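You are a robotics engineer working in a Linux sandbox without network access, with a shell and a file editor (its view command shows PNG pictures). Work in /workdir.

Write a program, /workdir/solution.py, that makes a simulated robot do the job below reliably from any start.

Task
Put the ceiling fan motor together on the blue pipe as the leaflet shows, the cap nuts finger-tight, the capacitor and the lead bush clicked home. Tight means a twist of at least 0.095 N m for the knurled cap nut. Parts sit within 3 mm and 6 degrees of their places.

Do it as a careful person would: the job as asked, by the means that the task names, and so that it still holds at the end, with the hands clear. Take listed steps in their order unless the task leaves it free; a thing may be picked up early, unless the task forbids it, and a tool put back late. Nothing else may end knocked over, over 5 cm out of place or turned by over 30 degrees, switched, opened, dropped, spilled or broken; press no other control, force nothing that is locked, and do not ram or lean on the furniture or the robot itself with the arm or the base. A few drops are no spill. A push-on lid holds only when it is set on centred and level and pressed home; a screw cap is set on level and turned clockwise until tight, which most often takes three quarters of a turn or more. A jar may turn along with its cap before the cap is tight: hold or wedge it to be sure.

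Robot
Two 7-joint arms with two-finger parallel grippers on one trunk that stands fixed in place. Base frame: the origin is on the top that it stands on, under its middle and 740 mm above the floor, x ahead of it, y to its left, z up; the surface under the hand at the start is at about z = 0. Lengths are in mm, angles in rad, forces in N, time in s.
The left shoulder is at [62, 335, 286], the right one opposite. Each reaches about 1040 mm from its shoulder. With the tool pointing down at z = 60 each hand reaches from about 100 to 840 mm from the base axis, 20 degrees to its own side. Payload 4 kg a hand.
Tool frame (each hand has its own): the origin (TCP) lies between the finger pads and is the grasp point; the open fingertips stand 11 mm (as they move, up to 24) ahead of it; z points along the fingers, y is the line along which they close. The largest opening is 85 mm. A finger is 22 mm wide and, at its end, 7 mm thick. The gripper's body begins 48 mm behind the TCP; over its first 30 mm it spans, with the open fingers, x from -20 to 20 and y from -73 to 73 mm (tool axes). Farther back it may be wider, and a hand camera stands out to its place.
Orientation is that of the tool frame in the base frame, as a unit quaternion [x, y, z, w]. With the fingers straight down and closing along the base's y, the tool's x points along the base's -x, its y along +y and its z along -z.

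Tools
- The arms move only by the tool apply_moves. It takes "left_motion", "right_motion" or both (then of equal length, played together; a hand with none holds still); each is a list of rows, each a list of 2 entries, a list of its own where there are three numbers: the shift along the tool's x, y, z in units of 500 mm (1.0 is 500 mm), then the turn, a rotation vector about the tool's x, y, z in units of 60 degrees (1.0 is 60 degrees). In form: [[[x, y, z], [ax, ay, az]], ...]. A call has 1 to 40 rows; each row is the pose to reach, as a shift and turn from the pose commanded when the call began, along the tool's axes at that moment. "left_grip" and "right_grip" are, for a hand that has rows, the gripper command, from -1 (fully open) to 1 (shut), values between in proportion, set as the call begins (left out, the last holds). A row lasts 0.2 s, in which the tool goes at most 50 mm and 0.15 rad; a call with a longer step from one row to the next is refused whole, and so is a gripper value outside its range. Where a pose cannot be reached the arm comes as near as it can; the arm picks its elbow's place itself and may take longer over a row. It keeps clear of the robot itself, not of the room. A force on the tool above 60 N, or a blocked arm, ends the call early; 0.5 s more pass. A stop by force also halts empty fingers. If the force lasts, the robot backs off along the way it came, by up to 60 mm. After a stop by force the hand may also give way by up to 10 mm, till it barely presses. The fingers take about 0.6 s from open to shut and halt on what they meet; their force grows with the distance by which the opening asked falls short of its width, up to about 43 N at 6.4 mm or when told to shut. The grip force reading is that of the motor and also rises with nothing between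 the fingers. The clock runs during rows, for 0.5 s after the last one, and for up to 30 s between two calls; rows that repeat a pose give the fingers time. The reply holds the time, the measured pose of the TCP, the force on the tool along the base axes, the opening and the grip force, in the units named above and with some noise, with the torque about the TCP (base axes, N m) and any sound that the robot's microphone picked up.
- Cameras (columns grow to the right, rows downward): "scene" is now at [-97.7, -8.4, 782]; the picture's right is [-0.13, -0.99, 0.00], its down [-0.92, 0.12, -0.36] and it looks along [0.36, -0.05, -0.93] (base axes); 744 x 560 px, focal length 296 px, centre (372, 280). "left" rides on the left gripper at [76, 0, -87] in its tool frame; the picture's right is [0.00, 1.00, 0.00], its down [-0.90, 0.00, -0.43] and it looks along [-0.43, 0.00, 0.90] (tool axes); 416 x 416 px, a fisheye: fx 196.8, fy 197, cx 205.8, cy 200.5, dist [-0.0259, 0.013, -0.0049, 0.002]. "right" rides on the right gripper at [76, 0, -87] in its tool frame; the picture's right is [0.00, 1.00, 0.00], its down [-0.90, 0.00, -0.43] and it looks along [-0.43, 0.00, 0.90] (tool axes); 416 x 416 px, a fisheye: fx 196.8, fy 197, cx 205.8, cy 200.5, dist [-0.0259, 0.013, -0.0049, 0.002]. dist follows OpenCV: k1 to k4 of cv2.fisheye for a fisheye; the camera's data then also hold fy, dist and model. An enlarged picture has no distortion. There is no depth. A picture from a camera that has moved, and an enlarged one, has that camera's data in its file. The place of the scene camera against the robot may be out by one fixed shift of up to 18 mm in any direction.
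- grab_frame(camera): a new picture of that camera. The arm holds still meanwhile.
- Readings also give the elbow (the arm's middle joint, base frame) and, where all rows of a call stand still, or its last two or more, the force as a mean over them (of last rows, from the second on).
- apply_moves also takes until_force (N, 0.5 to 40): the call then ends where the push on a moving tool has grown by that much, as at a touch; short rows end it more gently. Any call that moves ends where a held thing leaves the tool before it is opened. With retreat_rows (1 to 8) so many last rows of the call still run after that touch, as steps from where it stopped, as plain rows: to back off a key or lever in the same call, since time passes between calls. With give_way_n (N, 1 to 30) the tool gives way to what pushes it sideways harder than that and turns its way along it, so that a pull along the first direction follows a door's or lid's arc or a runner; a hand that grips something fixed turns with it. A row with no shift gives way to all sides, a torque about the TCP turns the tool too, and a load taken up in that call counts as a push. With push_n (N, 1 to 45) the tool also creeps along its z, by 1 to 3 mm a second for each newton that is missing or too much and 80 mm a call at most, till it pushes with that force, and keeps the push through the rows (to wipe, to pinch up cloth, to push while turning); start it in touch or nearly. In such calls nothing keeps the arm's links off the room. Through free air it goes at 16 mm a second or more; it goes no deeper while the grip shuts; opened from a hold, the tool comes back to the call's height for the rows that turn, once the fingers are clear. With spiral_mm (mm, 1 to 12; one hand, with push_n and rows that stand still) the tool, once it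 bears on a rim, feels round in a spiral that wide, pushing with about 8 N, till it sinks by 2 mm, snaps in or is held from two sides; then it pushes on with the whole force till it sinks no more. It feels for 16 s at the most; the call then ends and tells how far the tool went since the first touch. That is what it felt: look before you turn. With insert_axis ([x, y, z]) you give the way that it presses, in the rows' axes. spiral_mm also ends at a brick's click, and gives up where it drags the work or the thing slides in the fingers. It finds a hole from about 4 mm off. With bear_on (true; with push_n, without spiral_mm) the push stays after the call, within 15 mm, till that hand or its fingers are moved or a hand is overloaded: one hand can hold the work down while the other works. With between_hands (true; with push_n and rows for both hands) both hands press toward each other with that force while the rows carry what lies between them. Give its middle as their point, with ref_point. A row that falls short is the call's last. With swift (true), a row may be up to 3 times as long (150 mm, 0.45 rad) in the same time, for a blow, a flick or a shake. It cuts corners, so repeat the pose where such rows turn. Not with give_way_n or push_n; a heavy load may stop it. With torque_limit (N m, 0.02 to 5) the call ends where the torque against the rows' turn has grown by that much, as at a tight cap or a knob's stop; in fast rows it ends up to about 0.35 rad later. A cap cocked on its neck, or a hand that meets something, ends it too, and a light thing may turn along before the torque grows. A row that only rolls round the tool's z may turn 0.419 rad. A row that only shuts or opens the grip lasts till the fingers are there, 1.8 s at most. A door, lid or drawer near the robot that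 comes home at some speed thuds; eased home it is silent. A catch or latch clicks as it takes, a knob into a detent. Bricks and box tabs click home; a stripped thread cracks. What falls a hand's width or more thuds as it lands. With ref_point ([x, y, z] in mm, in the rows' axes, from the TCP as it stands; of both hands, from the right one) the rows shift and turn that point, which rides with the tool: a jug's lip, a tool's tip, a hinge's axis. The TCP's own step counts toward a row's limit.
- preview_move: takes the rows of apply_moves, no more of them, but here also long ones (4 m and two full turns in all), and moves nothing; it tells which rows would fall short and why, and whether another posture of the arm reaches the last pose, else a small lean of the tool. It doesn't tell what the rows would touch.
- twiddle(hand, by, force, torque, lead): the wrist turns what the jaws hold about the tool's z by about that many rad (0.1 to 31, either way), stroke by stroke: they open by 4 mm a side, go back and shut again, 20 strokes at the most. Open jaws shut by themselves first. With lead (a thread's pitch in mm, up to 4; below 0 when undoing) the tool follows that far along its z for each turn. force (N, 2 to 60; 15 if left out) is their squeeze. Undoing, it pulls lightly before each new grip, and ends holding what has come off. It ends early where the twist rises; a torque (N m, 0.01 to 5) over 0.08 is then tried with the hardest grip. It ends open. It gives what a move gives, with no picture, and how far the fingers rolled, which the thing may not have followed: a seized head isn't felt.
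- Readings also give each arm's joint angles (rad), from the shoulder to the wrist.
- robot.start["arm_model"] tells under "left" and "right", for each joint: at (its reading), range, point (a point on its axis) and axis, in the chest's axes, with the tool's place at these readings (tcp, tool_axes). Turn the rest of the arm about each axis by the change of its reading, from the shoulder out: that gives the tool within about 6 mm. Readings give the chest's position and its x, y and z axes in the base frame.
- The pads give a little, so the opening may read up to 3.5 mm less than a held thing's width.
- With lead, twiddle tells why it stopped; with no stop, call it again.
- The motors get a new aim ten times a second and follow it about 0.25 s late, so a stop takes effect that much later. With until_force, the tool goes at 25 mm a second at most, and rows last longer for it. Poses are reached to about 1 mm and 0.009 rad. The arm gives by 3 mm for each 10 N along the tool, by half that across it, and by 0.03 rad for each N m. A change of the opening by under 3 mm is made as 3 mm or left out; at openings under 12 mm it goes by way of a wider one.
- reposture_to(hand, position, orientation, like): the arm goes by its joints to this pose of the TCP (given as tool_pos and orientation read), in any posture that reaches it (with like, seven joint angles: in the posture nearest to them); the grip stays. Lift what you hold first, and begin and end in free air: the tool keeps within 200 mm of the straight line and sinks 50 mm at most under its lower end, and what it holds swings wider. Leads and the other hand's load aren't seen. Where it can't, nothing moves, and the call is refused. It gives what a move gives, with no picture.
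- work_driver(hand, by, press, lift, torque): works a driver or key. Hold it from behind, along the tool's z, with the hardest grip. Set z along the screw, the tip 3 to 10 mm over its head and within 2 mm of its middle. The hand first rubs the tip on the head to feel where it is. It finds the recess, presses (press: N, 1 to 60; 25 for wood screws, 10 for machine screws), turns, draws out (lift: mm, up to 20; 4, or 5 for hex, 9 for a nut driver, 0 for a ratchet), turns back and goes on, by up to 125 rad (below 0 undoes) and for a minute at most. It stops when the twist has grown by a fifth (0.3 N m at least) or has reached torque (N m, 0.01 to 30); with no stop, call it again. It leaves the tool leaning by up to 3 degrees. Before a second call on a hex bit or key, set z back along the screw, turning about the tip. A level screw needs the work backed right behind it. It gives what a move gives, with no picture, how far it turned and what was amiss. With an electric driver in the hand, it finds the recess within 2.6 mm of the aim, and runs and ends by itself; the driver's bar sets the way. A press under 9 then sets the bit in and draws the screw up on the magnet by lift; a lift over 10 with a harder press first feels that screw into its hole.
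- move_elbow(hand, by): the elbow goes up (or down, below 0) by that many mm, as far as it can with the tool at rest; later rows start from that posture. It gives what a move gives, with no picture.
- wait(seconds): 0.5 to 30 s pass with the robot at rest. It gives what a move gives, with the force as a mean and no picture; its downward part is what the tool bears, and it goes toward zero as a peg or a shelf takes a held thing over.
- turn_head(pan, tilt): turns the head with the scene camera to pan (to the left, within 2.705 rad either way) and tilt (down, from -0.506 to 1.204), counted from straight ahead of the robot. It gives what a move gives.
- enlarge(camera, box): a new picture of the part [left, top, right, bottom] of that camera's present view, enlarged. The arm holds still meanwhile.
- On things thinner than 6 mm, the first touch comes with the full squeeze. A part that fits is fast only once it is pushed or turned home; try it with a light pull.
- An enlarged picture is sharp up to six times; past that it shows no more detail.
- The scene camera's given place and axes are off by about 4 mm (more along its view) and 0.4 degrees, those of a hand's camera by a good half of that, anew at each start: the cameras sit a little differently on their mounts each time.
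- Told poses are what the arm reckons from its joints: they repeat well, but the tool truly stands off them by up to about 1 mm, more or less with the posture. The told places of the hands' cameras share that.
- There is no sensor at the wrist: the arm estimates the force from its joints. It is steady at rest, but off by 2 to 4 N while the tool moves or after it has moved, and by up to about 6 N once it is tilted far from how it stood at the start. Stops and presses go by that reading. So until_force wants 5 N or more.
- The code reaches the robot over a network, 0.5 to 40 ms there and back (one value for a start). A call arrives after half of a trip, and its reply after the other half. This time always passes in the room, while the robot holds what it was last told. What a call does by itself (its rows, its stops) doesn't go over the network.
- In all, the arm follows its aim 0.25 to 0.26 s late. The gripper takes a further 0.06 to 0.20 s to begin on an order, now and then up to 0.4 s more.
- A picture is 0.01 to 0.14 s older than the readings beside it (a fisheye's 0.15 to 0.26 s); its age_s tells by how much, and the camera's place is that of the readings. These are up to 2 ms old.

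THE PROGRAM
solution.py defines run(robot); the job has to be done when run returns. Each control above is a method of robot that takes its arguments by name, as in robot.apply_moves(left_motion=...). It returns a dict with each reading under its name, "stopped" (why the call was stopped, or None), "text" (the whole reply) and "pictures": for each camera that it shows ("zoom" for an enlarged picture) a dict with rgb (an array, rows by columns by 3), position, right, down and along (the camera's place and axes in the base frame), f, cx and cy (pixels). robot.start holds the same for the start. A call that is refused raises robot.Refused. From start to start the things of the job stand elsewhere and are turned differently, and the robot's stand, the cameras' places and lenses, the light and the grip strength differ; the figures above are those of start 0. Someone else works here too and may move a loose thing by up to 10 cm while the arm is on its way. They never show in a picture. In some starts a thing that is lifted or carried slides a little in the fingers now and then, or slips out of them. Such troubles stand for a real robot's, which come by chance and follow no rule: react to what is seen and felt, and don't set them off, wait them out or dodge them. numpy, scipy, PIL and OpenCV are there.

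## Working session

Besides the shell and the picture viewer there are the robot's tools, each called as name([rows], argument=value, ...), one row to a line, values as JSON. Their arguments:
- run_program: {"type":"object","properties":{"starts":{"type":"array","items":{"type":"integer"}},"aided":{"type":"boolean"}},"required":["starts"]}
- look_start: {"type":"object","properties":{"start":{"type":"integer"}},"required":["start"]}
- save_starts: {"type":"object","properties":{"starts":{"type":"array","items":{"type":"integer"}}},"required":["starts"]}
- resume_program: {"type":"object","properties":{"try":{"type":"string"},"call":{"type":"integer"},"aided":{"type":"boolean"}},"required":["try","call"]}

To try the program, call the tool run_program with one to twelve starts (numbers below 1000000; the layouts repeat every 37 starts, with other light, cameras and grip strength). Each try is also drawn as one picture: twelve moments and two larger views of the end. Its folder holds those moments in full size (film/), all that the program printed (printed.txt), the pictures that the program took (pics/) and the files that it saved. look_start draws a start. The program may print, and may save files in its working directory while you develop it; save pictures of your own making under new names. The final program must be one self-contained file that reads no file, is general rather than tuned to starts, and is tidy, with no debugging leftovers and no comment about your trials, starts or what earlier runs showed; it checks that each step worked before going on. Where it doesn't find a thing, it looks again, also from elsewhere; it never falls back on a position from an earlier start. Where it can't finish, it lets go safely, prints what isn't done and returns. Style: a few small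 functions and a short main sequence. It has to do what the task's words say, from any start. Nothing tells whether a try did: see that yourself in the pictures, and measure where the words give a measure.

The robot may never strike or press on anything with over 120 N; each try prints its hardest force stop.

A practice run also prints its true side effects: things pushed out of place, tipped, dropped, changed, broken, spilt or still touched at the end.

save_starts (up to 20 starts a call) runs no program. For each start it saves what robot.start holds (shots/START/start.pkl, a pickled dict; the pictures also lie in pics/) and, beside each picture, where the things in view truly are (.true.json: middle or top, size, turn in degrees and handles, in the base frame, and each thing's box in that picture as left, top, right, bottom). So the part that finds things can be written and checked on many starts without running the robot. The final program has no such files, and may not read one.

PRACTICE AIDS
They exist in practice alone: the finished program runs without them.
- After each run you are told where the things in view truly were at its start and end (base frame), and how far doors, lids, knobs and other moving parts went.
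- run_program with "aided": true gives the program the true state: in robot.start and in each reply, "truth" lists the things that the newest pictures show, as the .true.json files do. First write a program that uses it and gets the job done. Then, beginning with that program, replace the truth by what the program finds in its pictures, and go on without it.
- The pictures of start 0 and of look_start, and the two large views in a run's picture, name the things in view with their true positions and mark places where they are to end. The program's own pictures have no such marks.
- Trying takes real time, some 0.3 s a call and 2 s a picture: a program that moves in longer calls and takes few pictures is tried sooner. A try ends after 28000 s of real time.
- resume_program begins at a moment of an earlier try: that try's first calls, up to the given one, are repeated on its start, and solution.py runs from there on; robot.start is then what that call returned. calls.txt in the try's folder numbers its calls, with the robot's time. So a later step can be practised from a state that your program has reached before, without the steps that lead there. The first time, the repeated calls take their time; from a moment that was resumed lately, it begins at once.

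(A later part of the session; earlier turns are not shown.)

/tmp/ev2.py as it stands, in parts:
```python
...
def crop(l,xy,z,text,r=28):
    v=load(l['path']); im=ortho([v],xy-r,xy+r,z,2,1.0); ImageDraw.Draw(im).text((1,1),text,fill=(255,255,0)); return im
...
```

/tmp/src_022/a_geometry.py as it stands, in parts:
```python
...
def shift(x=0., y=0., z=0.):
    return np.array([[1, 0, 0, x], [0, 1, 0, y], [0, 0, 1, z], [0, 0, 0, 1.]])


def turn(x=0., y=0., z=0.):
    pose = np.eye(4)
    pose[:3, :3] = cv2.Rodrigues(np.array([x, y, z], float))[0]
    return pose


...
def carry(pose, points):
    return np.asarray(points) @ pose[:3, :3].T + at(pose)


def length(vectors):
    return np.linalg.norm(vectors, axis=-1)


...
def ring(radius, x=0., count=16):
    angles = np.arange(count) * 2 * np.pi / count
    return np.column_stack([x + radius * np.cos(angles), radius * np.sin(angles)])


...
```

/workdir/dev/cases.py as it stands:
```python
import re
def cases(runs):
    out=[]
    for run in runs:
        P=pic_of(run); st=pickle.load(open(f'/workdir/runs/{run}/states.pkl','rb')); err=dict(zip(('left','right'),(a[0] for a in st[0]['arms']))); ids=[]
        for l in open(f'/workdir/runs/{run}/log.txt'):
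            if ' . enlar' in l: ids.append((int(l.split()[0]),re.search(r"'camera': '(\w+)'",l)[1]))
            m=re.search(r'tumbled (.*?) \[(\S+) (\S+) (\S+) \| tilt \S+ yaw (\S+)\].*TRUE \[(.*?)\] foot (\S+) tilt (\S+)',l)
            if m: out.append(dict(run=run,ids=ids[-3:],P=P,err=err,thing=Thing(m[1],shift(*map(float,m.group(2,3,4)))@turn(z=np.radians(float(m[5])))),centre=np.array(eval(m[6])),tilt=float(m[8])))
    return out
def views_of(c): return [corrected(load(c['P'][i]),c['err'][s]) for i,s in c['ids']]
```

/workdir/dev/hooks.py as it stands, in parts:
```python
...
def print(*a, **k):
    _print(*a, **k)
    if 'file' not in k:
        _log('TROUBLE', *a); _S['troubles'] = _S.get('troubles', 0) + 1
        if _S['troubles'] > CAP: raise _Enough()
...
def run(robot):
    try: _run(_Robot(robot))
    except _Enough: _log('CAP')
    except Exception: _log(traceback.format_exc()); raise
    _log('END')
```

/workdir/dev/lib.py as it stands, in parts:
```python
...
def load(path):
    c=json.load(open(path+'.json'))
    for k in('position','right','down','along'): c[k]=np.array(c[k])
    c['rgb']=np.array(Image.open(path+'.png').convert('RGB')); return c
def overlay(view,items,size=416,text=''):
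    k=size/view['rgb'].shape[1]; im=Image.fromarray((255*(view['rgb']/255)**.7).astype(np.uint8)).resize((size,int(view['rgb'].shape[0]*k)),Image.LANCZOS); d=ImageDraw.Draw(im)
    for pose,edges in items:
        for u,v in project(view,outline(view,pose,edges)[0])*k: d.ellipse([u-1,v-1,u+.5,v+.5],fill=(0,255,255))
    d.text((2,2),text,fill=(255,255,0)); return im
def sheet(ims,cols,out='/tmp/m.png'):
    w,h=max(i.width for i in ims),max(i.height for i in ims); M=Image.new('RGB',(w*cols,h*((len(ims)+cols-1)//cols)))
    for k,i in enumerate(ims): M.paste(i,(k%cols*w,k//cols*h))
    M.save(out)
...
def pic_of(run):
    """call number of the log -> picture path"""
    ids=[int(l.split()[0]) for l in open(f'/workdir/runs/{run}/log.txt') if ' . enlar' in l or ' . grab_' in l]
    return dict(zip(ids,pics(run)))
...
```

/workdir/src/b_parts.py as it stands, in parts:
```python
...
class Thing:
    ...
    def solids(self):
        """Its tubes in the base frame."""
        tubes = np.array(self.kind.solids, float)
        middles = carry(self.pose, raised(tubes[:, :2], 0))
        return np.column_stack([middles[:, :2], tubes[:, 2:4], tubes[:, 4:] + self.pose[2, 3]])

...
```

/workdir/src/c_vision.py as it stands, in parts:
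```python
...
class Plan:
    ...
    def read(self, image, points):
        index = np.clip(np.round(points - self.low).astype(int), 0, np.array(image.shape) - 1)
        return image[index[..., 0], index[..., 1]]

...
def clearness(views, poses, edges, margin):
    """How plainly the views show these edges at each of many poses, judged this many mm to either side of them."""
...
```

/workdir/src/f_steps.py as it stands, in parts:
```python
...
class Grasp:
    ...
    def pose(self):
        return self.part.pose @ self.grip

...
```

View /tmp/m.png

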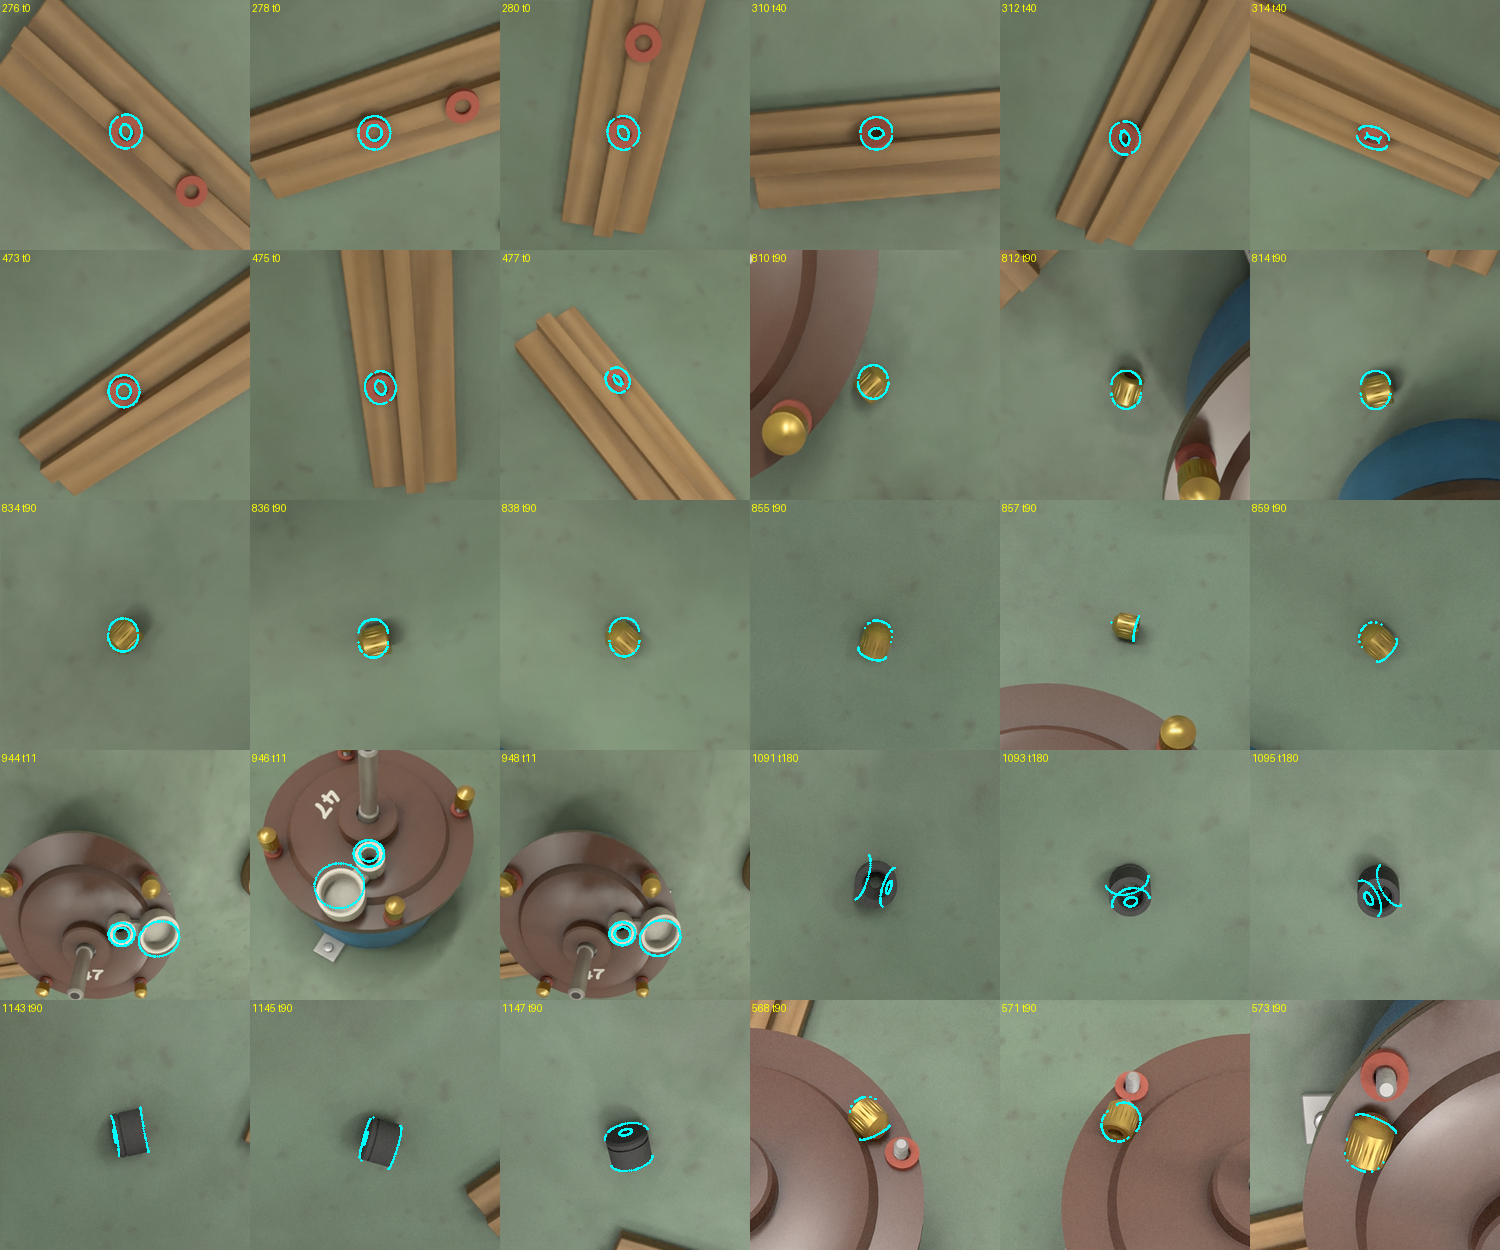

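```bash
cd /workdir && cat > /tmp/c2.py <<'E'
exec(open('/workdir/dev/lib.py').read())
def show(run,ids,size=300,gam=.55):
    P=pic_of(run); return [overlay(load(P[i]),[],size,'%s %d'%(run[4:],i)) for i in ids]
L=lambda run,a,b:[i for i in pic_of(run) if a<=i<=b]
print(L('023_start11',1090,1125),L('023_start11',1165,1200),L('023_start19',640,766))
ims=show('023_start11',[1091,1093,1095,1110,1112,1114]+L('023_start11',1115,1125)[:1]+L('023_start11',1169,1180)[:4])+show('023_start19',[652])
sheet(ims,5)
E
python3 /tmp/c2.py; grep -n -E "look_into|survey" runs/023_start19/log.txt | tail -22 | cut -c1-100
```

```text
[1090, 1091, 1093, 1095, 1099, 1100, 1101, 1102, 1103, 1104, 1105, 1108, 1109, 1112, 1114, 1119] [1168, 1169, 1171, 1173, 1178, 1186, 1187, 1194] [640, 642, 647, 648, 649, 650, 651, 652, 653, 655, 656, 657, 658, 659, 660, 661, 665, 667, 669, 672, 675, 678, 680, 682, 688, 693, 694, 695, 696, 697, 698, 699, 702, 704, 707, 710, 712, 714, 719, 721, 724, 727, 732, 733, 734, 735, 736, 737, 738, 741, 746, 748, 753, 755, 757, 759, 761, 763, 766]
1046: 688   1350 survey
1060: 699   1366 look_into [385.6  -5.4  85. ]
1066: 702   1407 look_into [458.6  25.    5. ]
1070: 704   1413 look_into [ 128.6 -365.     5. ]
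1075: 707   1422 look_into [128.6 365.    5. ]
1080: 710   1432 look_into [458.6 -35.    5. ]
1084: 712   1440 look_into [ 198.6 -525.     5. ]
1088: 714   1445 look_into [178.6 545.    5. ]
1095: 719   1465 look_into [ 98.6 -25.    5. ]
1099: 721   1477 look_into [638.6 245.    5. ]
1104: 724   1485 look_into [ 38.6 385.    5. ]
1110: 727   1497 survey
1124: 738   1513 look_into [385.6  -5.4  85. ]
1130: 741   1554 look_into [458.6 -35.    5. ]
1137: 746   1577 look_into [418.6  65.    5. ]
1141: 748   1583 look_into [ 138.6 -375.     5. ]
1148: 753   1600 look_into [128.6 365.    5. ]
1152: 755   1604 look_into [ 168.6 -575.     5. ]
1156: 757   1609 look_into [ 98.6 -25.    5. ]
1160: 759   1621 look_into [158.6 565.    5. ]
1164: 761   1626 look_into [638.6 245.    5. ]
1168: 763   1633 look_into [ 38.6 385.    5. ]Traceback (most recent call last):
  File "/tmp/c2.py", line 6, in <module>
    ims=show('023_start11',[1091,1093,1095,1110,1112,1114]+L('023_start11',1115,1125)[:1]+L('023_start11',1169,1180)[:4])+show('023_start19',[652])
        ~~~~^^^^^^^^^^^^^^^^^^^^^^^^^^^^^^^^^^^^^^^^^^^^^^^^^^^^^^^^^^^^^^^^^^^^^^^^^^^^^^^^^^^^^^^^^^^^^^^^^^^^^^^^^^^^^
  File "/tmp/c2.py", line 3, in show
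    P=pic_of(run); return [overlay(load(P[i]),[],size,'%s %d'%(run[4:],i)) for i in ids]
                                        ~^^^
KeyError: 1110
```

View /tmp/m.png

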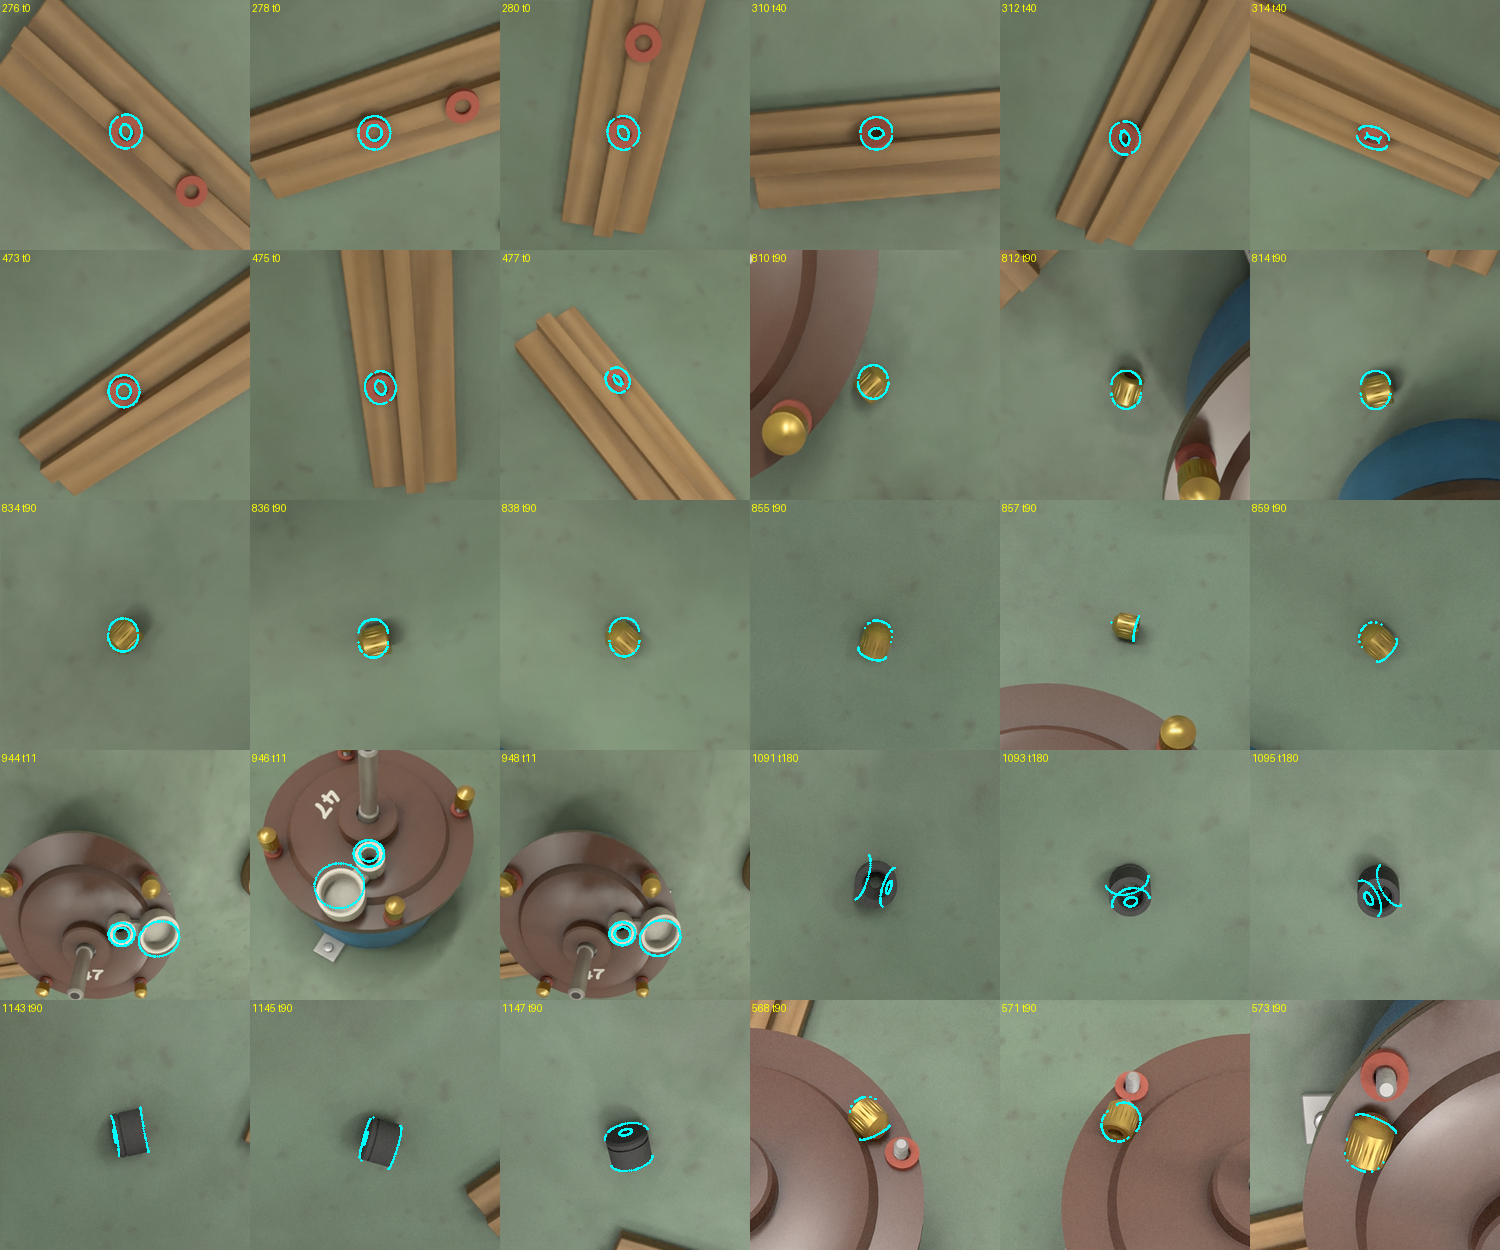

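```bash
cd /workdir && cat > /tmp/c2.py <<'E'
exec(open('/workdir/dev/lib.py').read())
def show(run,ids,size=300,crop=None):
    P=pic_of(run); out=[]
    for i in ids:
        im=Image.open(P[i]+'.png').convert('RGB')
        if crop: w=im.width; im=im.crop((w*crop,w*crop,w*(1-crop),w*(1-crop)))
        im=Image.fromarray((255*(np.array(im)/255)**.55).astype(np.uint8)).resize((size,size),Image.LANCZOS); ImageDraw.Draw(im).text((2,2),'%s %d'%(run[4:],i),fill=(255,255,0)); out.append(im)
    return out
if __name__=='__main__':
  ims=show('023_start11',[1091,1093,1112,1119,1147,1171,1178],crop=.33)+show('023_start19',[721,761])+show('023_start3',[677])
  sheet(ims,5)
E
python3 /tmp/c2.py
```

```text
(no output)
```

View /tmp/m.png

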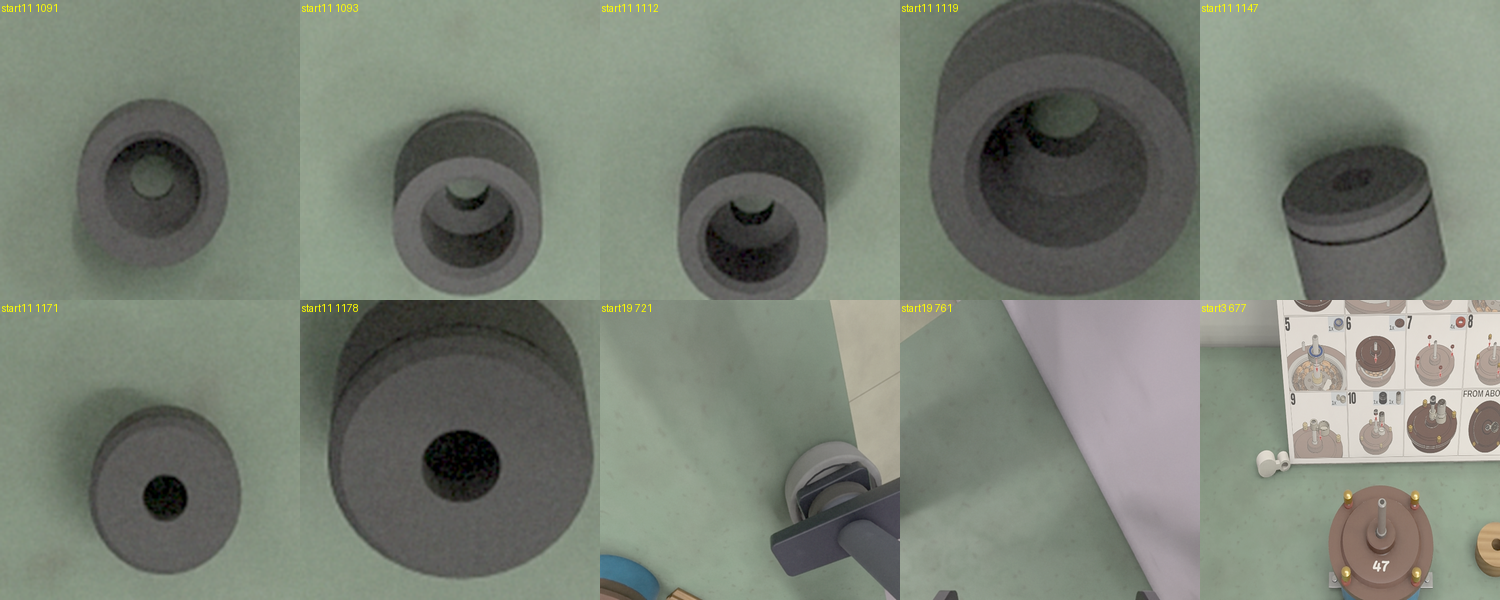

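```bash
cd /workdir && cp -r src /tmp/src_023 && cat > /tmp/c3.py <<'E'
exec(open('/workdir/dev/lib.py').read()); exec(open('/workdir/dev/cases.py').read())
def climb(views, thing):
    kind, random = thing.kind, np.random.default_rng(0)
    middle, radius = shift(z=kind.height / 2), kind.solids[0][3]
    lean = np.pi / 2 if kind.height > kind.radius else .5
    poses = np.array([thing.pose @ middle @ turn(*axis) for axis in np.vstack([np.zeros((2, 2)), ring(lean, count=8)])])
    for scale in np.geomspace(1, .03, 16):
        poses, steps = np.repeat(poses, 100, 0), random.normal(0, scale, (2, 100 * len(poses), 3))
        steps[:, ::100] = steps[0, :200, :2] = 0
        poses[:, :3, :3] = Rotation.from_rotvec(.3 * steps[0]).as_matrix() @ poses[:, :3, :3]
        poses[:, :3, 3] += steps[1] * (kind.radius / 4 + 2)
        feet = poses @ inv(middle)
        scores = clearness(views, feet, kind.edges, max(.3, scale * radius / 5))
        scores[feet[:, 2, 3] - radius * length(poses[:, :2, 2]) < -4] = -1e3
        best = np.argmax(scores.reshape(-1, 100), 1) + np.arange(0, len(poses), 100)
        poses, scores = poses[best], scores[best]
    return poses @ inv(middle), scores / len(views) / sum(abs(e[1][0, 0]) for e in kind.edges)
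def job(c):
    V=views_of(c); t0=time.time(); P,S=climb(V,c['thing']); f=np.argmax(S[:2]); t=2+np.argmax(S[2:]); k=c['thing'].kind
    mid=lambda p: carry(p,(19*(c['thing'].name=='clip'),0,k.height/2))
    return '%-11s %4d %-13s true tilt %3d | flat %.2f z %5.1f (plan %4.1f) err %.1f | tilted %.2f ratio %.2f tilt %3.0f err %.1f  %.1fs'%(c['run'],c['ids'][-1][0],c['thing'].name,c['tilt'],S[f],P[f][2,3],c['thing'].pose[2,3],length(mid(P[f])-c['centre']),S[t],S[t]/S[f],np.degrees(np.arccos(P[t][2,2])),length(mid(P[t])-c['centre']),time.time()-t0)
if __name__=='__main__':
    C=sorted(cases(['023_start3','023_start11','023_start18','023_start19']),key=lambda c:(c['thing'].name,c['tilt']%180))
    from multiprocessing import Pool
    for l in Pool(2).imap(job,C): print(l)
E
OMP_NUM_THREADS=1 python3 /tmp/c3.py
```

```text
023_start19  105 black bearing true tilt  14 | flat 0.35 z  43.9 (plan 44.0) err 8.8 | tilted 0.96 ratio 2.73 tilt  13 err 1.0  0.7s
023_start3   196 blue bearing  true tilt   0 | flat 0.92 z  -1.1 (plan  0.0) err 1.8 | tilted 0.92 ratio 1.00 tilt   0 err 1.8  0.7s
023_start11 1095 bush          true tilt 180 | flat 0.57 z  -0.8 (plan  0.0) err 1.1 | tilted 0.62 ratio 1.09 tilt 105 err 1.1  0.7s
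023_start11 1114 bush          true tilt 180 | flat 0.73 z   0.8 (plan  0.0) err 0.9 | tilted 0.66 ratio 0.90 tilt 106 err 1.0  0.7s
023_start11 1173 bush          true tilt   0 | flat 0.99 z  -1.9 (plan  0.0) err 2.0 | tilted 0.75 ratio 0.75 tilt 126 err 1.4  0.7s
023_start18  770 bush          true tilt   0 | flat 0.98 z  -2.4 (plan  0.0) err 2.5 | tilted 0.65 ratio 0.66 tilt 109 err 2.1  0.7s
023_start11 1147 bush          true tilt  90 | flat 0.41 z   1.7 (plan  0.0) err 0.6 | tilted 0.72 ratio 1.74 tilt  84 err 1.6  0.7s
023_start18  666 clip          true tilt   0 | flat 0.88 z  -1.2 (plan  0.0) err 1.3 | tilted 0.68 ratio 0.78 tilt   9 err 1.0  1.0s
023_start11  948 clip          true tilt  11 | flat 0.60 z  95.9 (plan 93.9) err 2.6 | tilted 0.66 ratio 1.10 tilt   3 err 2.2  1.0s
023_start3   251 cover         true tilt   0 | flat 0.40 z  -2.3 (plan  0.0) err 3.0 | tilted 0.41 ratio 1.03 tilt   1 err 2.8  2.2s
023_start3   283 cover         true tilt   0 | flat 0.29 z   0.5 (plan  0.0) err 1.0 | tilted 0.29 ratio 1.01 tilt   1 err 0.7  2.2s
023_start11  193 cover         true tilt   0 | flat 0.36 z  -0.8 (plan  0.0) err 1.0 | tilted 0.41 ratio 1.13 tilt   1 err 0.9  2.2s
023_start3   440 nut           true tilt   0 | flat 0.82 z   0.1 (plan  0.0) err 2.0 | tilted 0.85 ratio 1.03 tilt 180 err 5.6  0.4s
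023_start3   472 nut           true tilt   0 | flat 0.83 z  -0.5 (plan  0.0) err 1.7 | tilted 0.83 ratio 1.00 tilt   1 err 1.6  0.4s
023_start3   504 nut           true tilt   0 | flat 0.83 z  -0.2 (plan  0.0) err 1.4 | tilted 0.54 ratio 0.65 tilt 110 err 6.6  0.4s
023_start3   534 nut           true tilt   0 | flat 0.86 z   0.1 (plan  0.0) err 1.3 | tilted 0.86 ratio 1.00 tilt   1 err 1.3  0.4s
023_start3   565 nut           true tilt   0 | flat 0.85 z   0.7 (plan  0.0) err 0.5 | tilted 0.88 ratio 1.02 tilt 179 err 4.9  0.4s
023_start3   597 nut           true tilt   0 | flat 0.86 z  -0.0 (plan  0.0) err 1.9 | tilted 0.88 ratio 1.03 tilt 178 err 5.9  0.4s
023_start3   622 nut           true tilt   0 | flat 0.83 z   0.3 (plan  0.0) err 0.5 | tilted 0.83 ratio 1.00 tilt   1 err 0.5  0.4s
023_start11  729 nut           true tilt   0 | flat 0.81 z   0.5 (plan  0.0) err 0.5 | tilted 0.84 ratio 1.04 tilt 179 err 5.1  0.4s
023_start11  760 nut           true tilt   0 | flat 0.83 z   0.1 (plan  0.0) err 0.6 | tilted 0.83 ratio 1.01 tilt   1 err 0.6  0.4s
023_start11  784 nut           true tilt   0 | flat 0.84 z   0.3 (plan  0.0) err 1.7 | tilted 0.86 ratio 1.02 tilt 179 err 5.6  0.4s
023_start11  883 nut           true tilt   0 | flat 0.85 z  -0.2 (plan  0.0) err 1.5 | tilted 0.86 ratio 1.01 tilt 178 err 5.9  0.4s
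023_start18  441 nut           true tilt   0 | flat 0.84 z   0.3 (plan  0.0) err 0.5 | tilted 0.86 ratio 1.02 tilt 179 err 5.1  0.4s
023_start18  476 nut           true tilt   0 | flat 0.90 z   0.2 (plan  0.0) err 0.4 | tilted 0.57 ratio 0.63 tilt 123 err 6.2  0.4s
023_start18  506 nut           true tilt   0 | flat 0.83 z  -0.3 (plan  0.0) err 0.9 | tilted 0.83 ratio 1.00 tilt   1 err 0.8  0.4s
023_start18  539 nut           true tilt   0 | flat 0.81 z   0.5 (plan  0.0) err 1.1 | tilted 0.84 ratio 1.04 tilt 179 err 4.9  0.4s
023_start18  569 nut           true tilt   0 | flat 0.85 z   0.9 (plan  0.0) err 0.7 | tilted 0.86 ratio 1.01 tilt 178 err 4.7  0.4s
023_start18  601 nut           true tilt   0 | flat 0.70 z   1.5 (plan  0.0) err 1.2 | tilted 0.55 ratio 0.78 tilt 155 err 4.6  0.4s
023_start19  420 nut           true tilt   0 | flat 0.83 z  -0.3 (plan  0.0) err 1.3 | tilted 0.83 ratio 1.00 tilt   2 err 1.4  0.4s
023_start19  453 nut           true tilt   0 | flat 0.78 z   0.3 (plan  0.0) err 0.7 | tilted 0.78 ratio 1.01 tilt   1 err 0.7  0.4s
023_start19  485 nut           true tilt   0 | flat 0.69 z   1.7 (plan  0.0) err 1.9 | tilted 0.71 ratio 1.03 tilt   5 err 2.4  0.4s
023_start19  515 nut           true tilt   0 | flat 0.76 z  -0.0 (plan  0.0) err 1.9 | tilted 0.78 ratio 1.02 tilt   3 err 1.8  0.4s
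023_start19  539 nut           true tilt   0 | flat 0.85 z  -0.0 (plan  0.0) err 1.4 | tilted 0.87 ratio 1.01 tilt   2 err 1.4  0.4s
023_start19  597 nut           true tilt   0 | flat 0.83 z   0.6 (plan  0.0) err 0.4 | tilted 0.83 ratio 1.00 tilt   1 err 0.5  0.4s
023_start11  814 nut           true tilt  90 | flat 0.60 z   0.9 (plan  0.0) err 2.5 | tilted 0.68 ratio 1.15 tilt  22 err 1.0  0.4s
023_start11  838 nut           true tilt  90 | flat 0.56 z   1.0 (plan  0.0) err 2.6 | tilted 0.74 ratio 1.32 tilt 157 err 2.3  0.4s
023_start11  859 nut           true tilt  90 | flat 0.59 z   0.9 (plan  0.0) err 2.9 | tilted 0.69 ratio 1.16 tilt  89 err 0.5  0.4s
023_start19  573 nut           true tilt  90 | flat 0.57 z  86.8 (plan 86.5) err 1.5 | tilted 0.72 ratio 1.26 tilt  79 err 1.8  0.4s
023_start19  188 spacer        true tilt   0 | flat 0.86 z  -0.2 (plan  0.0) err 1.3 | tilted 0.86 ratio 1.00 tilt   1 err 1.3  0.7s
023_start11  249 washer        true tilt   0 | flat 0.50 z  14.1 (plan 15.0) err 1.6 | tilted 0.50 ratio 1.00 tilt  15 err 1.0  0.7s
023_start11  280 washer        true tilt   0 | flat 0.57 z  14.3 (plan 15.0) err 1.8 | tilted 0.58 ratio 1.02 tilt  22 err 2.2  0.8s
023_start11  285 washer        true tilt   0 | flat 0.52 z  14.5 (plan 15.0) err 1.2 | tilted 0.52 ratio 1.00 tilt   4 err 1.2  0.8s
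023_start11  321 washer        true tilt 180 | flat 0.67 z  -0.5 (plan  0.0) err 1.4 | tilted 0.67 ratio 1.00 tilt   0 err 1.5  0.7s
023_start11  429 washer        true tilt   0 | flat 0.48 z   8.9 (plan  8.0) err 0.8 | tilted 0.50 ratio 1.05 tilt  13 err 0.7  0.7s
023_start11  460 washer        true tilt   0 | flat 0.41 z   6.9 (plan  8.0) err 2.1 | tilted 0.42 ratio 1.02 tilt  29 err 1.4  0.7s
023_start11  477 washer        true tilt   0 | flat 0.43 z   6.9 (plan  8.0) err 1.8 | tilted 0.45 ratio 1.05 tilt  23 err 1.9  0.7s
023_start11  499 washer        true tilt   0 | flat 0.44 z   7.1 (plan  8.0) err 1.7 | tilted 0.45 ratio 1.02 tilt  19 err 1.9  0.7s
023_start11  516 washer        true tilt   0 | flat 0.39 z   7.7 (plan  8.0) err 1.1 | tilted 0.41 ratio 1.05 tilt   8 err 1.4  0.7s
023_start11  536 washer        true tilt   0 | flat 0.45 z   7.0 (plan  8.0) err 1.5 | tilted 0.52 ratio 1.17 tilt  28 err 2.0  0.7s
023_start11  545 washer        true tilt   0 | flat 0.45 z   8.1 (plan  8.0) err 1.2 | tilted 0.51 ratio 1.13 tilt  29 err 3.1  0.7s
023_start11  560 washer        true tilt   0 | flat 0.40 z   8.1 (plan  8.0) err 1.4 | tilted 0.44 ratio 1.10 tilt  27 err 1.4  0.7s
023_start11  578 washer        true tilt   0 | flat 0.39 z   7.2 (plan  8.0) err 1.6 | tilted 0.44 ratio 1.12 tilt  30 err 1.0  0.7s
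023_start11  598 washer        true tilt   0 | flat 0.47 z   8.8 (plan  8.0) err 0.6 | tilted 0.52 ratio 1.10 tilt  21 err 2.2  0.7s
023_start11  617 washer        true tilt   0 | flat 0.40 z   8.1 (plan  8.0) err 1.1 | tilted 0.46 ratio 1.14 tilt  20 err 1.1  0.7s
023_start11  645 washer        true tilt   0 | flat 0.45 z   8.5 (plan  8.0) err 0.7 | tilted 0.49 ratio 1.09 tilt  17 err 1.1  0.7s
023_start18  225 washer        true tilt   0 | flat 0.56 z  13.7 (plan 15.0) err 1.8 | tilted 0.60 ratio 1.07 tilt  20 err 2.7  0.7s
023_start18  254 washer        true tilt   0 | flat 0.58 z  15.3 (plan 15.0) err 1.3 | tilted 0.58 ratio 1.01 tilt  10 err 1.3  0.7s
023_start18  259 washer        true tilt   0 | flat 0.53 z  15.0 (plan 15.0) err 0.8 | tilted 0.53 ratio 1.01 tilt   6 err 0.7  0.7s
023_start18  279 washer        true tilt   0 | flat 0.45 z  14.9 (plan 15.0) err 0.7 | tilted 0.50 ratio 1.11 tilt  22 err 2.0  0.7s
023_start18  284 washer        true tilt   0 | flat 0.45 z  15.0 (plan 15.0) err 0.8 | tilted 0.47 ratio 1.03 tilt  14 err 0.6  0.7s
023_start18  318 washer        true tilt   0 | flat 0.55 z  13.9 (plan 15.0) err 1.8 | tilted 0.57 ratio 1.04 tilt  26 err 2.0  0.7s
023_start18  337 washer        true tilt   0 | flat 0.51 z  16.1 (plan 15.0) err 1.0 | tilted 0.54 ratio 1.06 tilt  22 err 0.9  0.7s
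023_start18  369 washer        true tilt 180 | flat 0.72 z   0.5 (plan  0.0) err 0.4 | tilted 0.72 ratio 1.00 tilt   3 err 0.4  0.7s
023_start11  407 washer        true tilt  35 | flat 0.31 z  10.5 (plan  8.0) err 1.7 | tilted 0.43 ratio 1.36 tilt  32 err 1.5  0.7s
023_start11  388 washer        true tilt  38 | flat 0.30 z  10.0 (plan  8.0) err 1.6 | tilted 0.39 ratio 1.30 tilt  40 err 1.5  0.7s
023_start11  371 washer        true tilt  39 | flat 0.34 z   9.9 (plan  8.0) err 1.8 | tilted 0.48 ratio 1.39 tilt  37 err 1.0  0.7s
023_start11  314 washer        true tilt  40 | flat 0.32 z  11.1 (plan  8.0) err 1.7 | tilted 0.44 ratio 1.37 tilt  37 err 1.7  0.7s
023_start11  351 washer        true tilt  40 | flat 0.38 z  10.6 (plan  8.0) err 1.9 | tilted 0.46 ratio 1.21 tilt  36 err 1.6  0.7s
```

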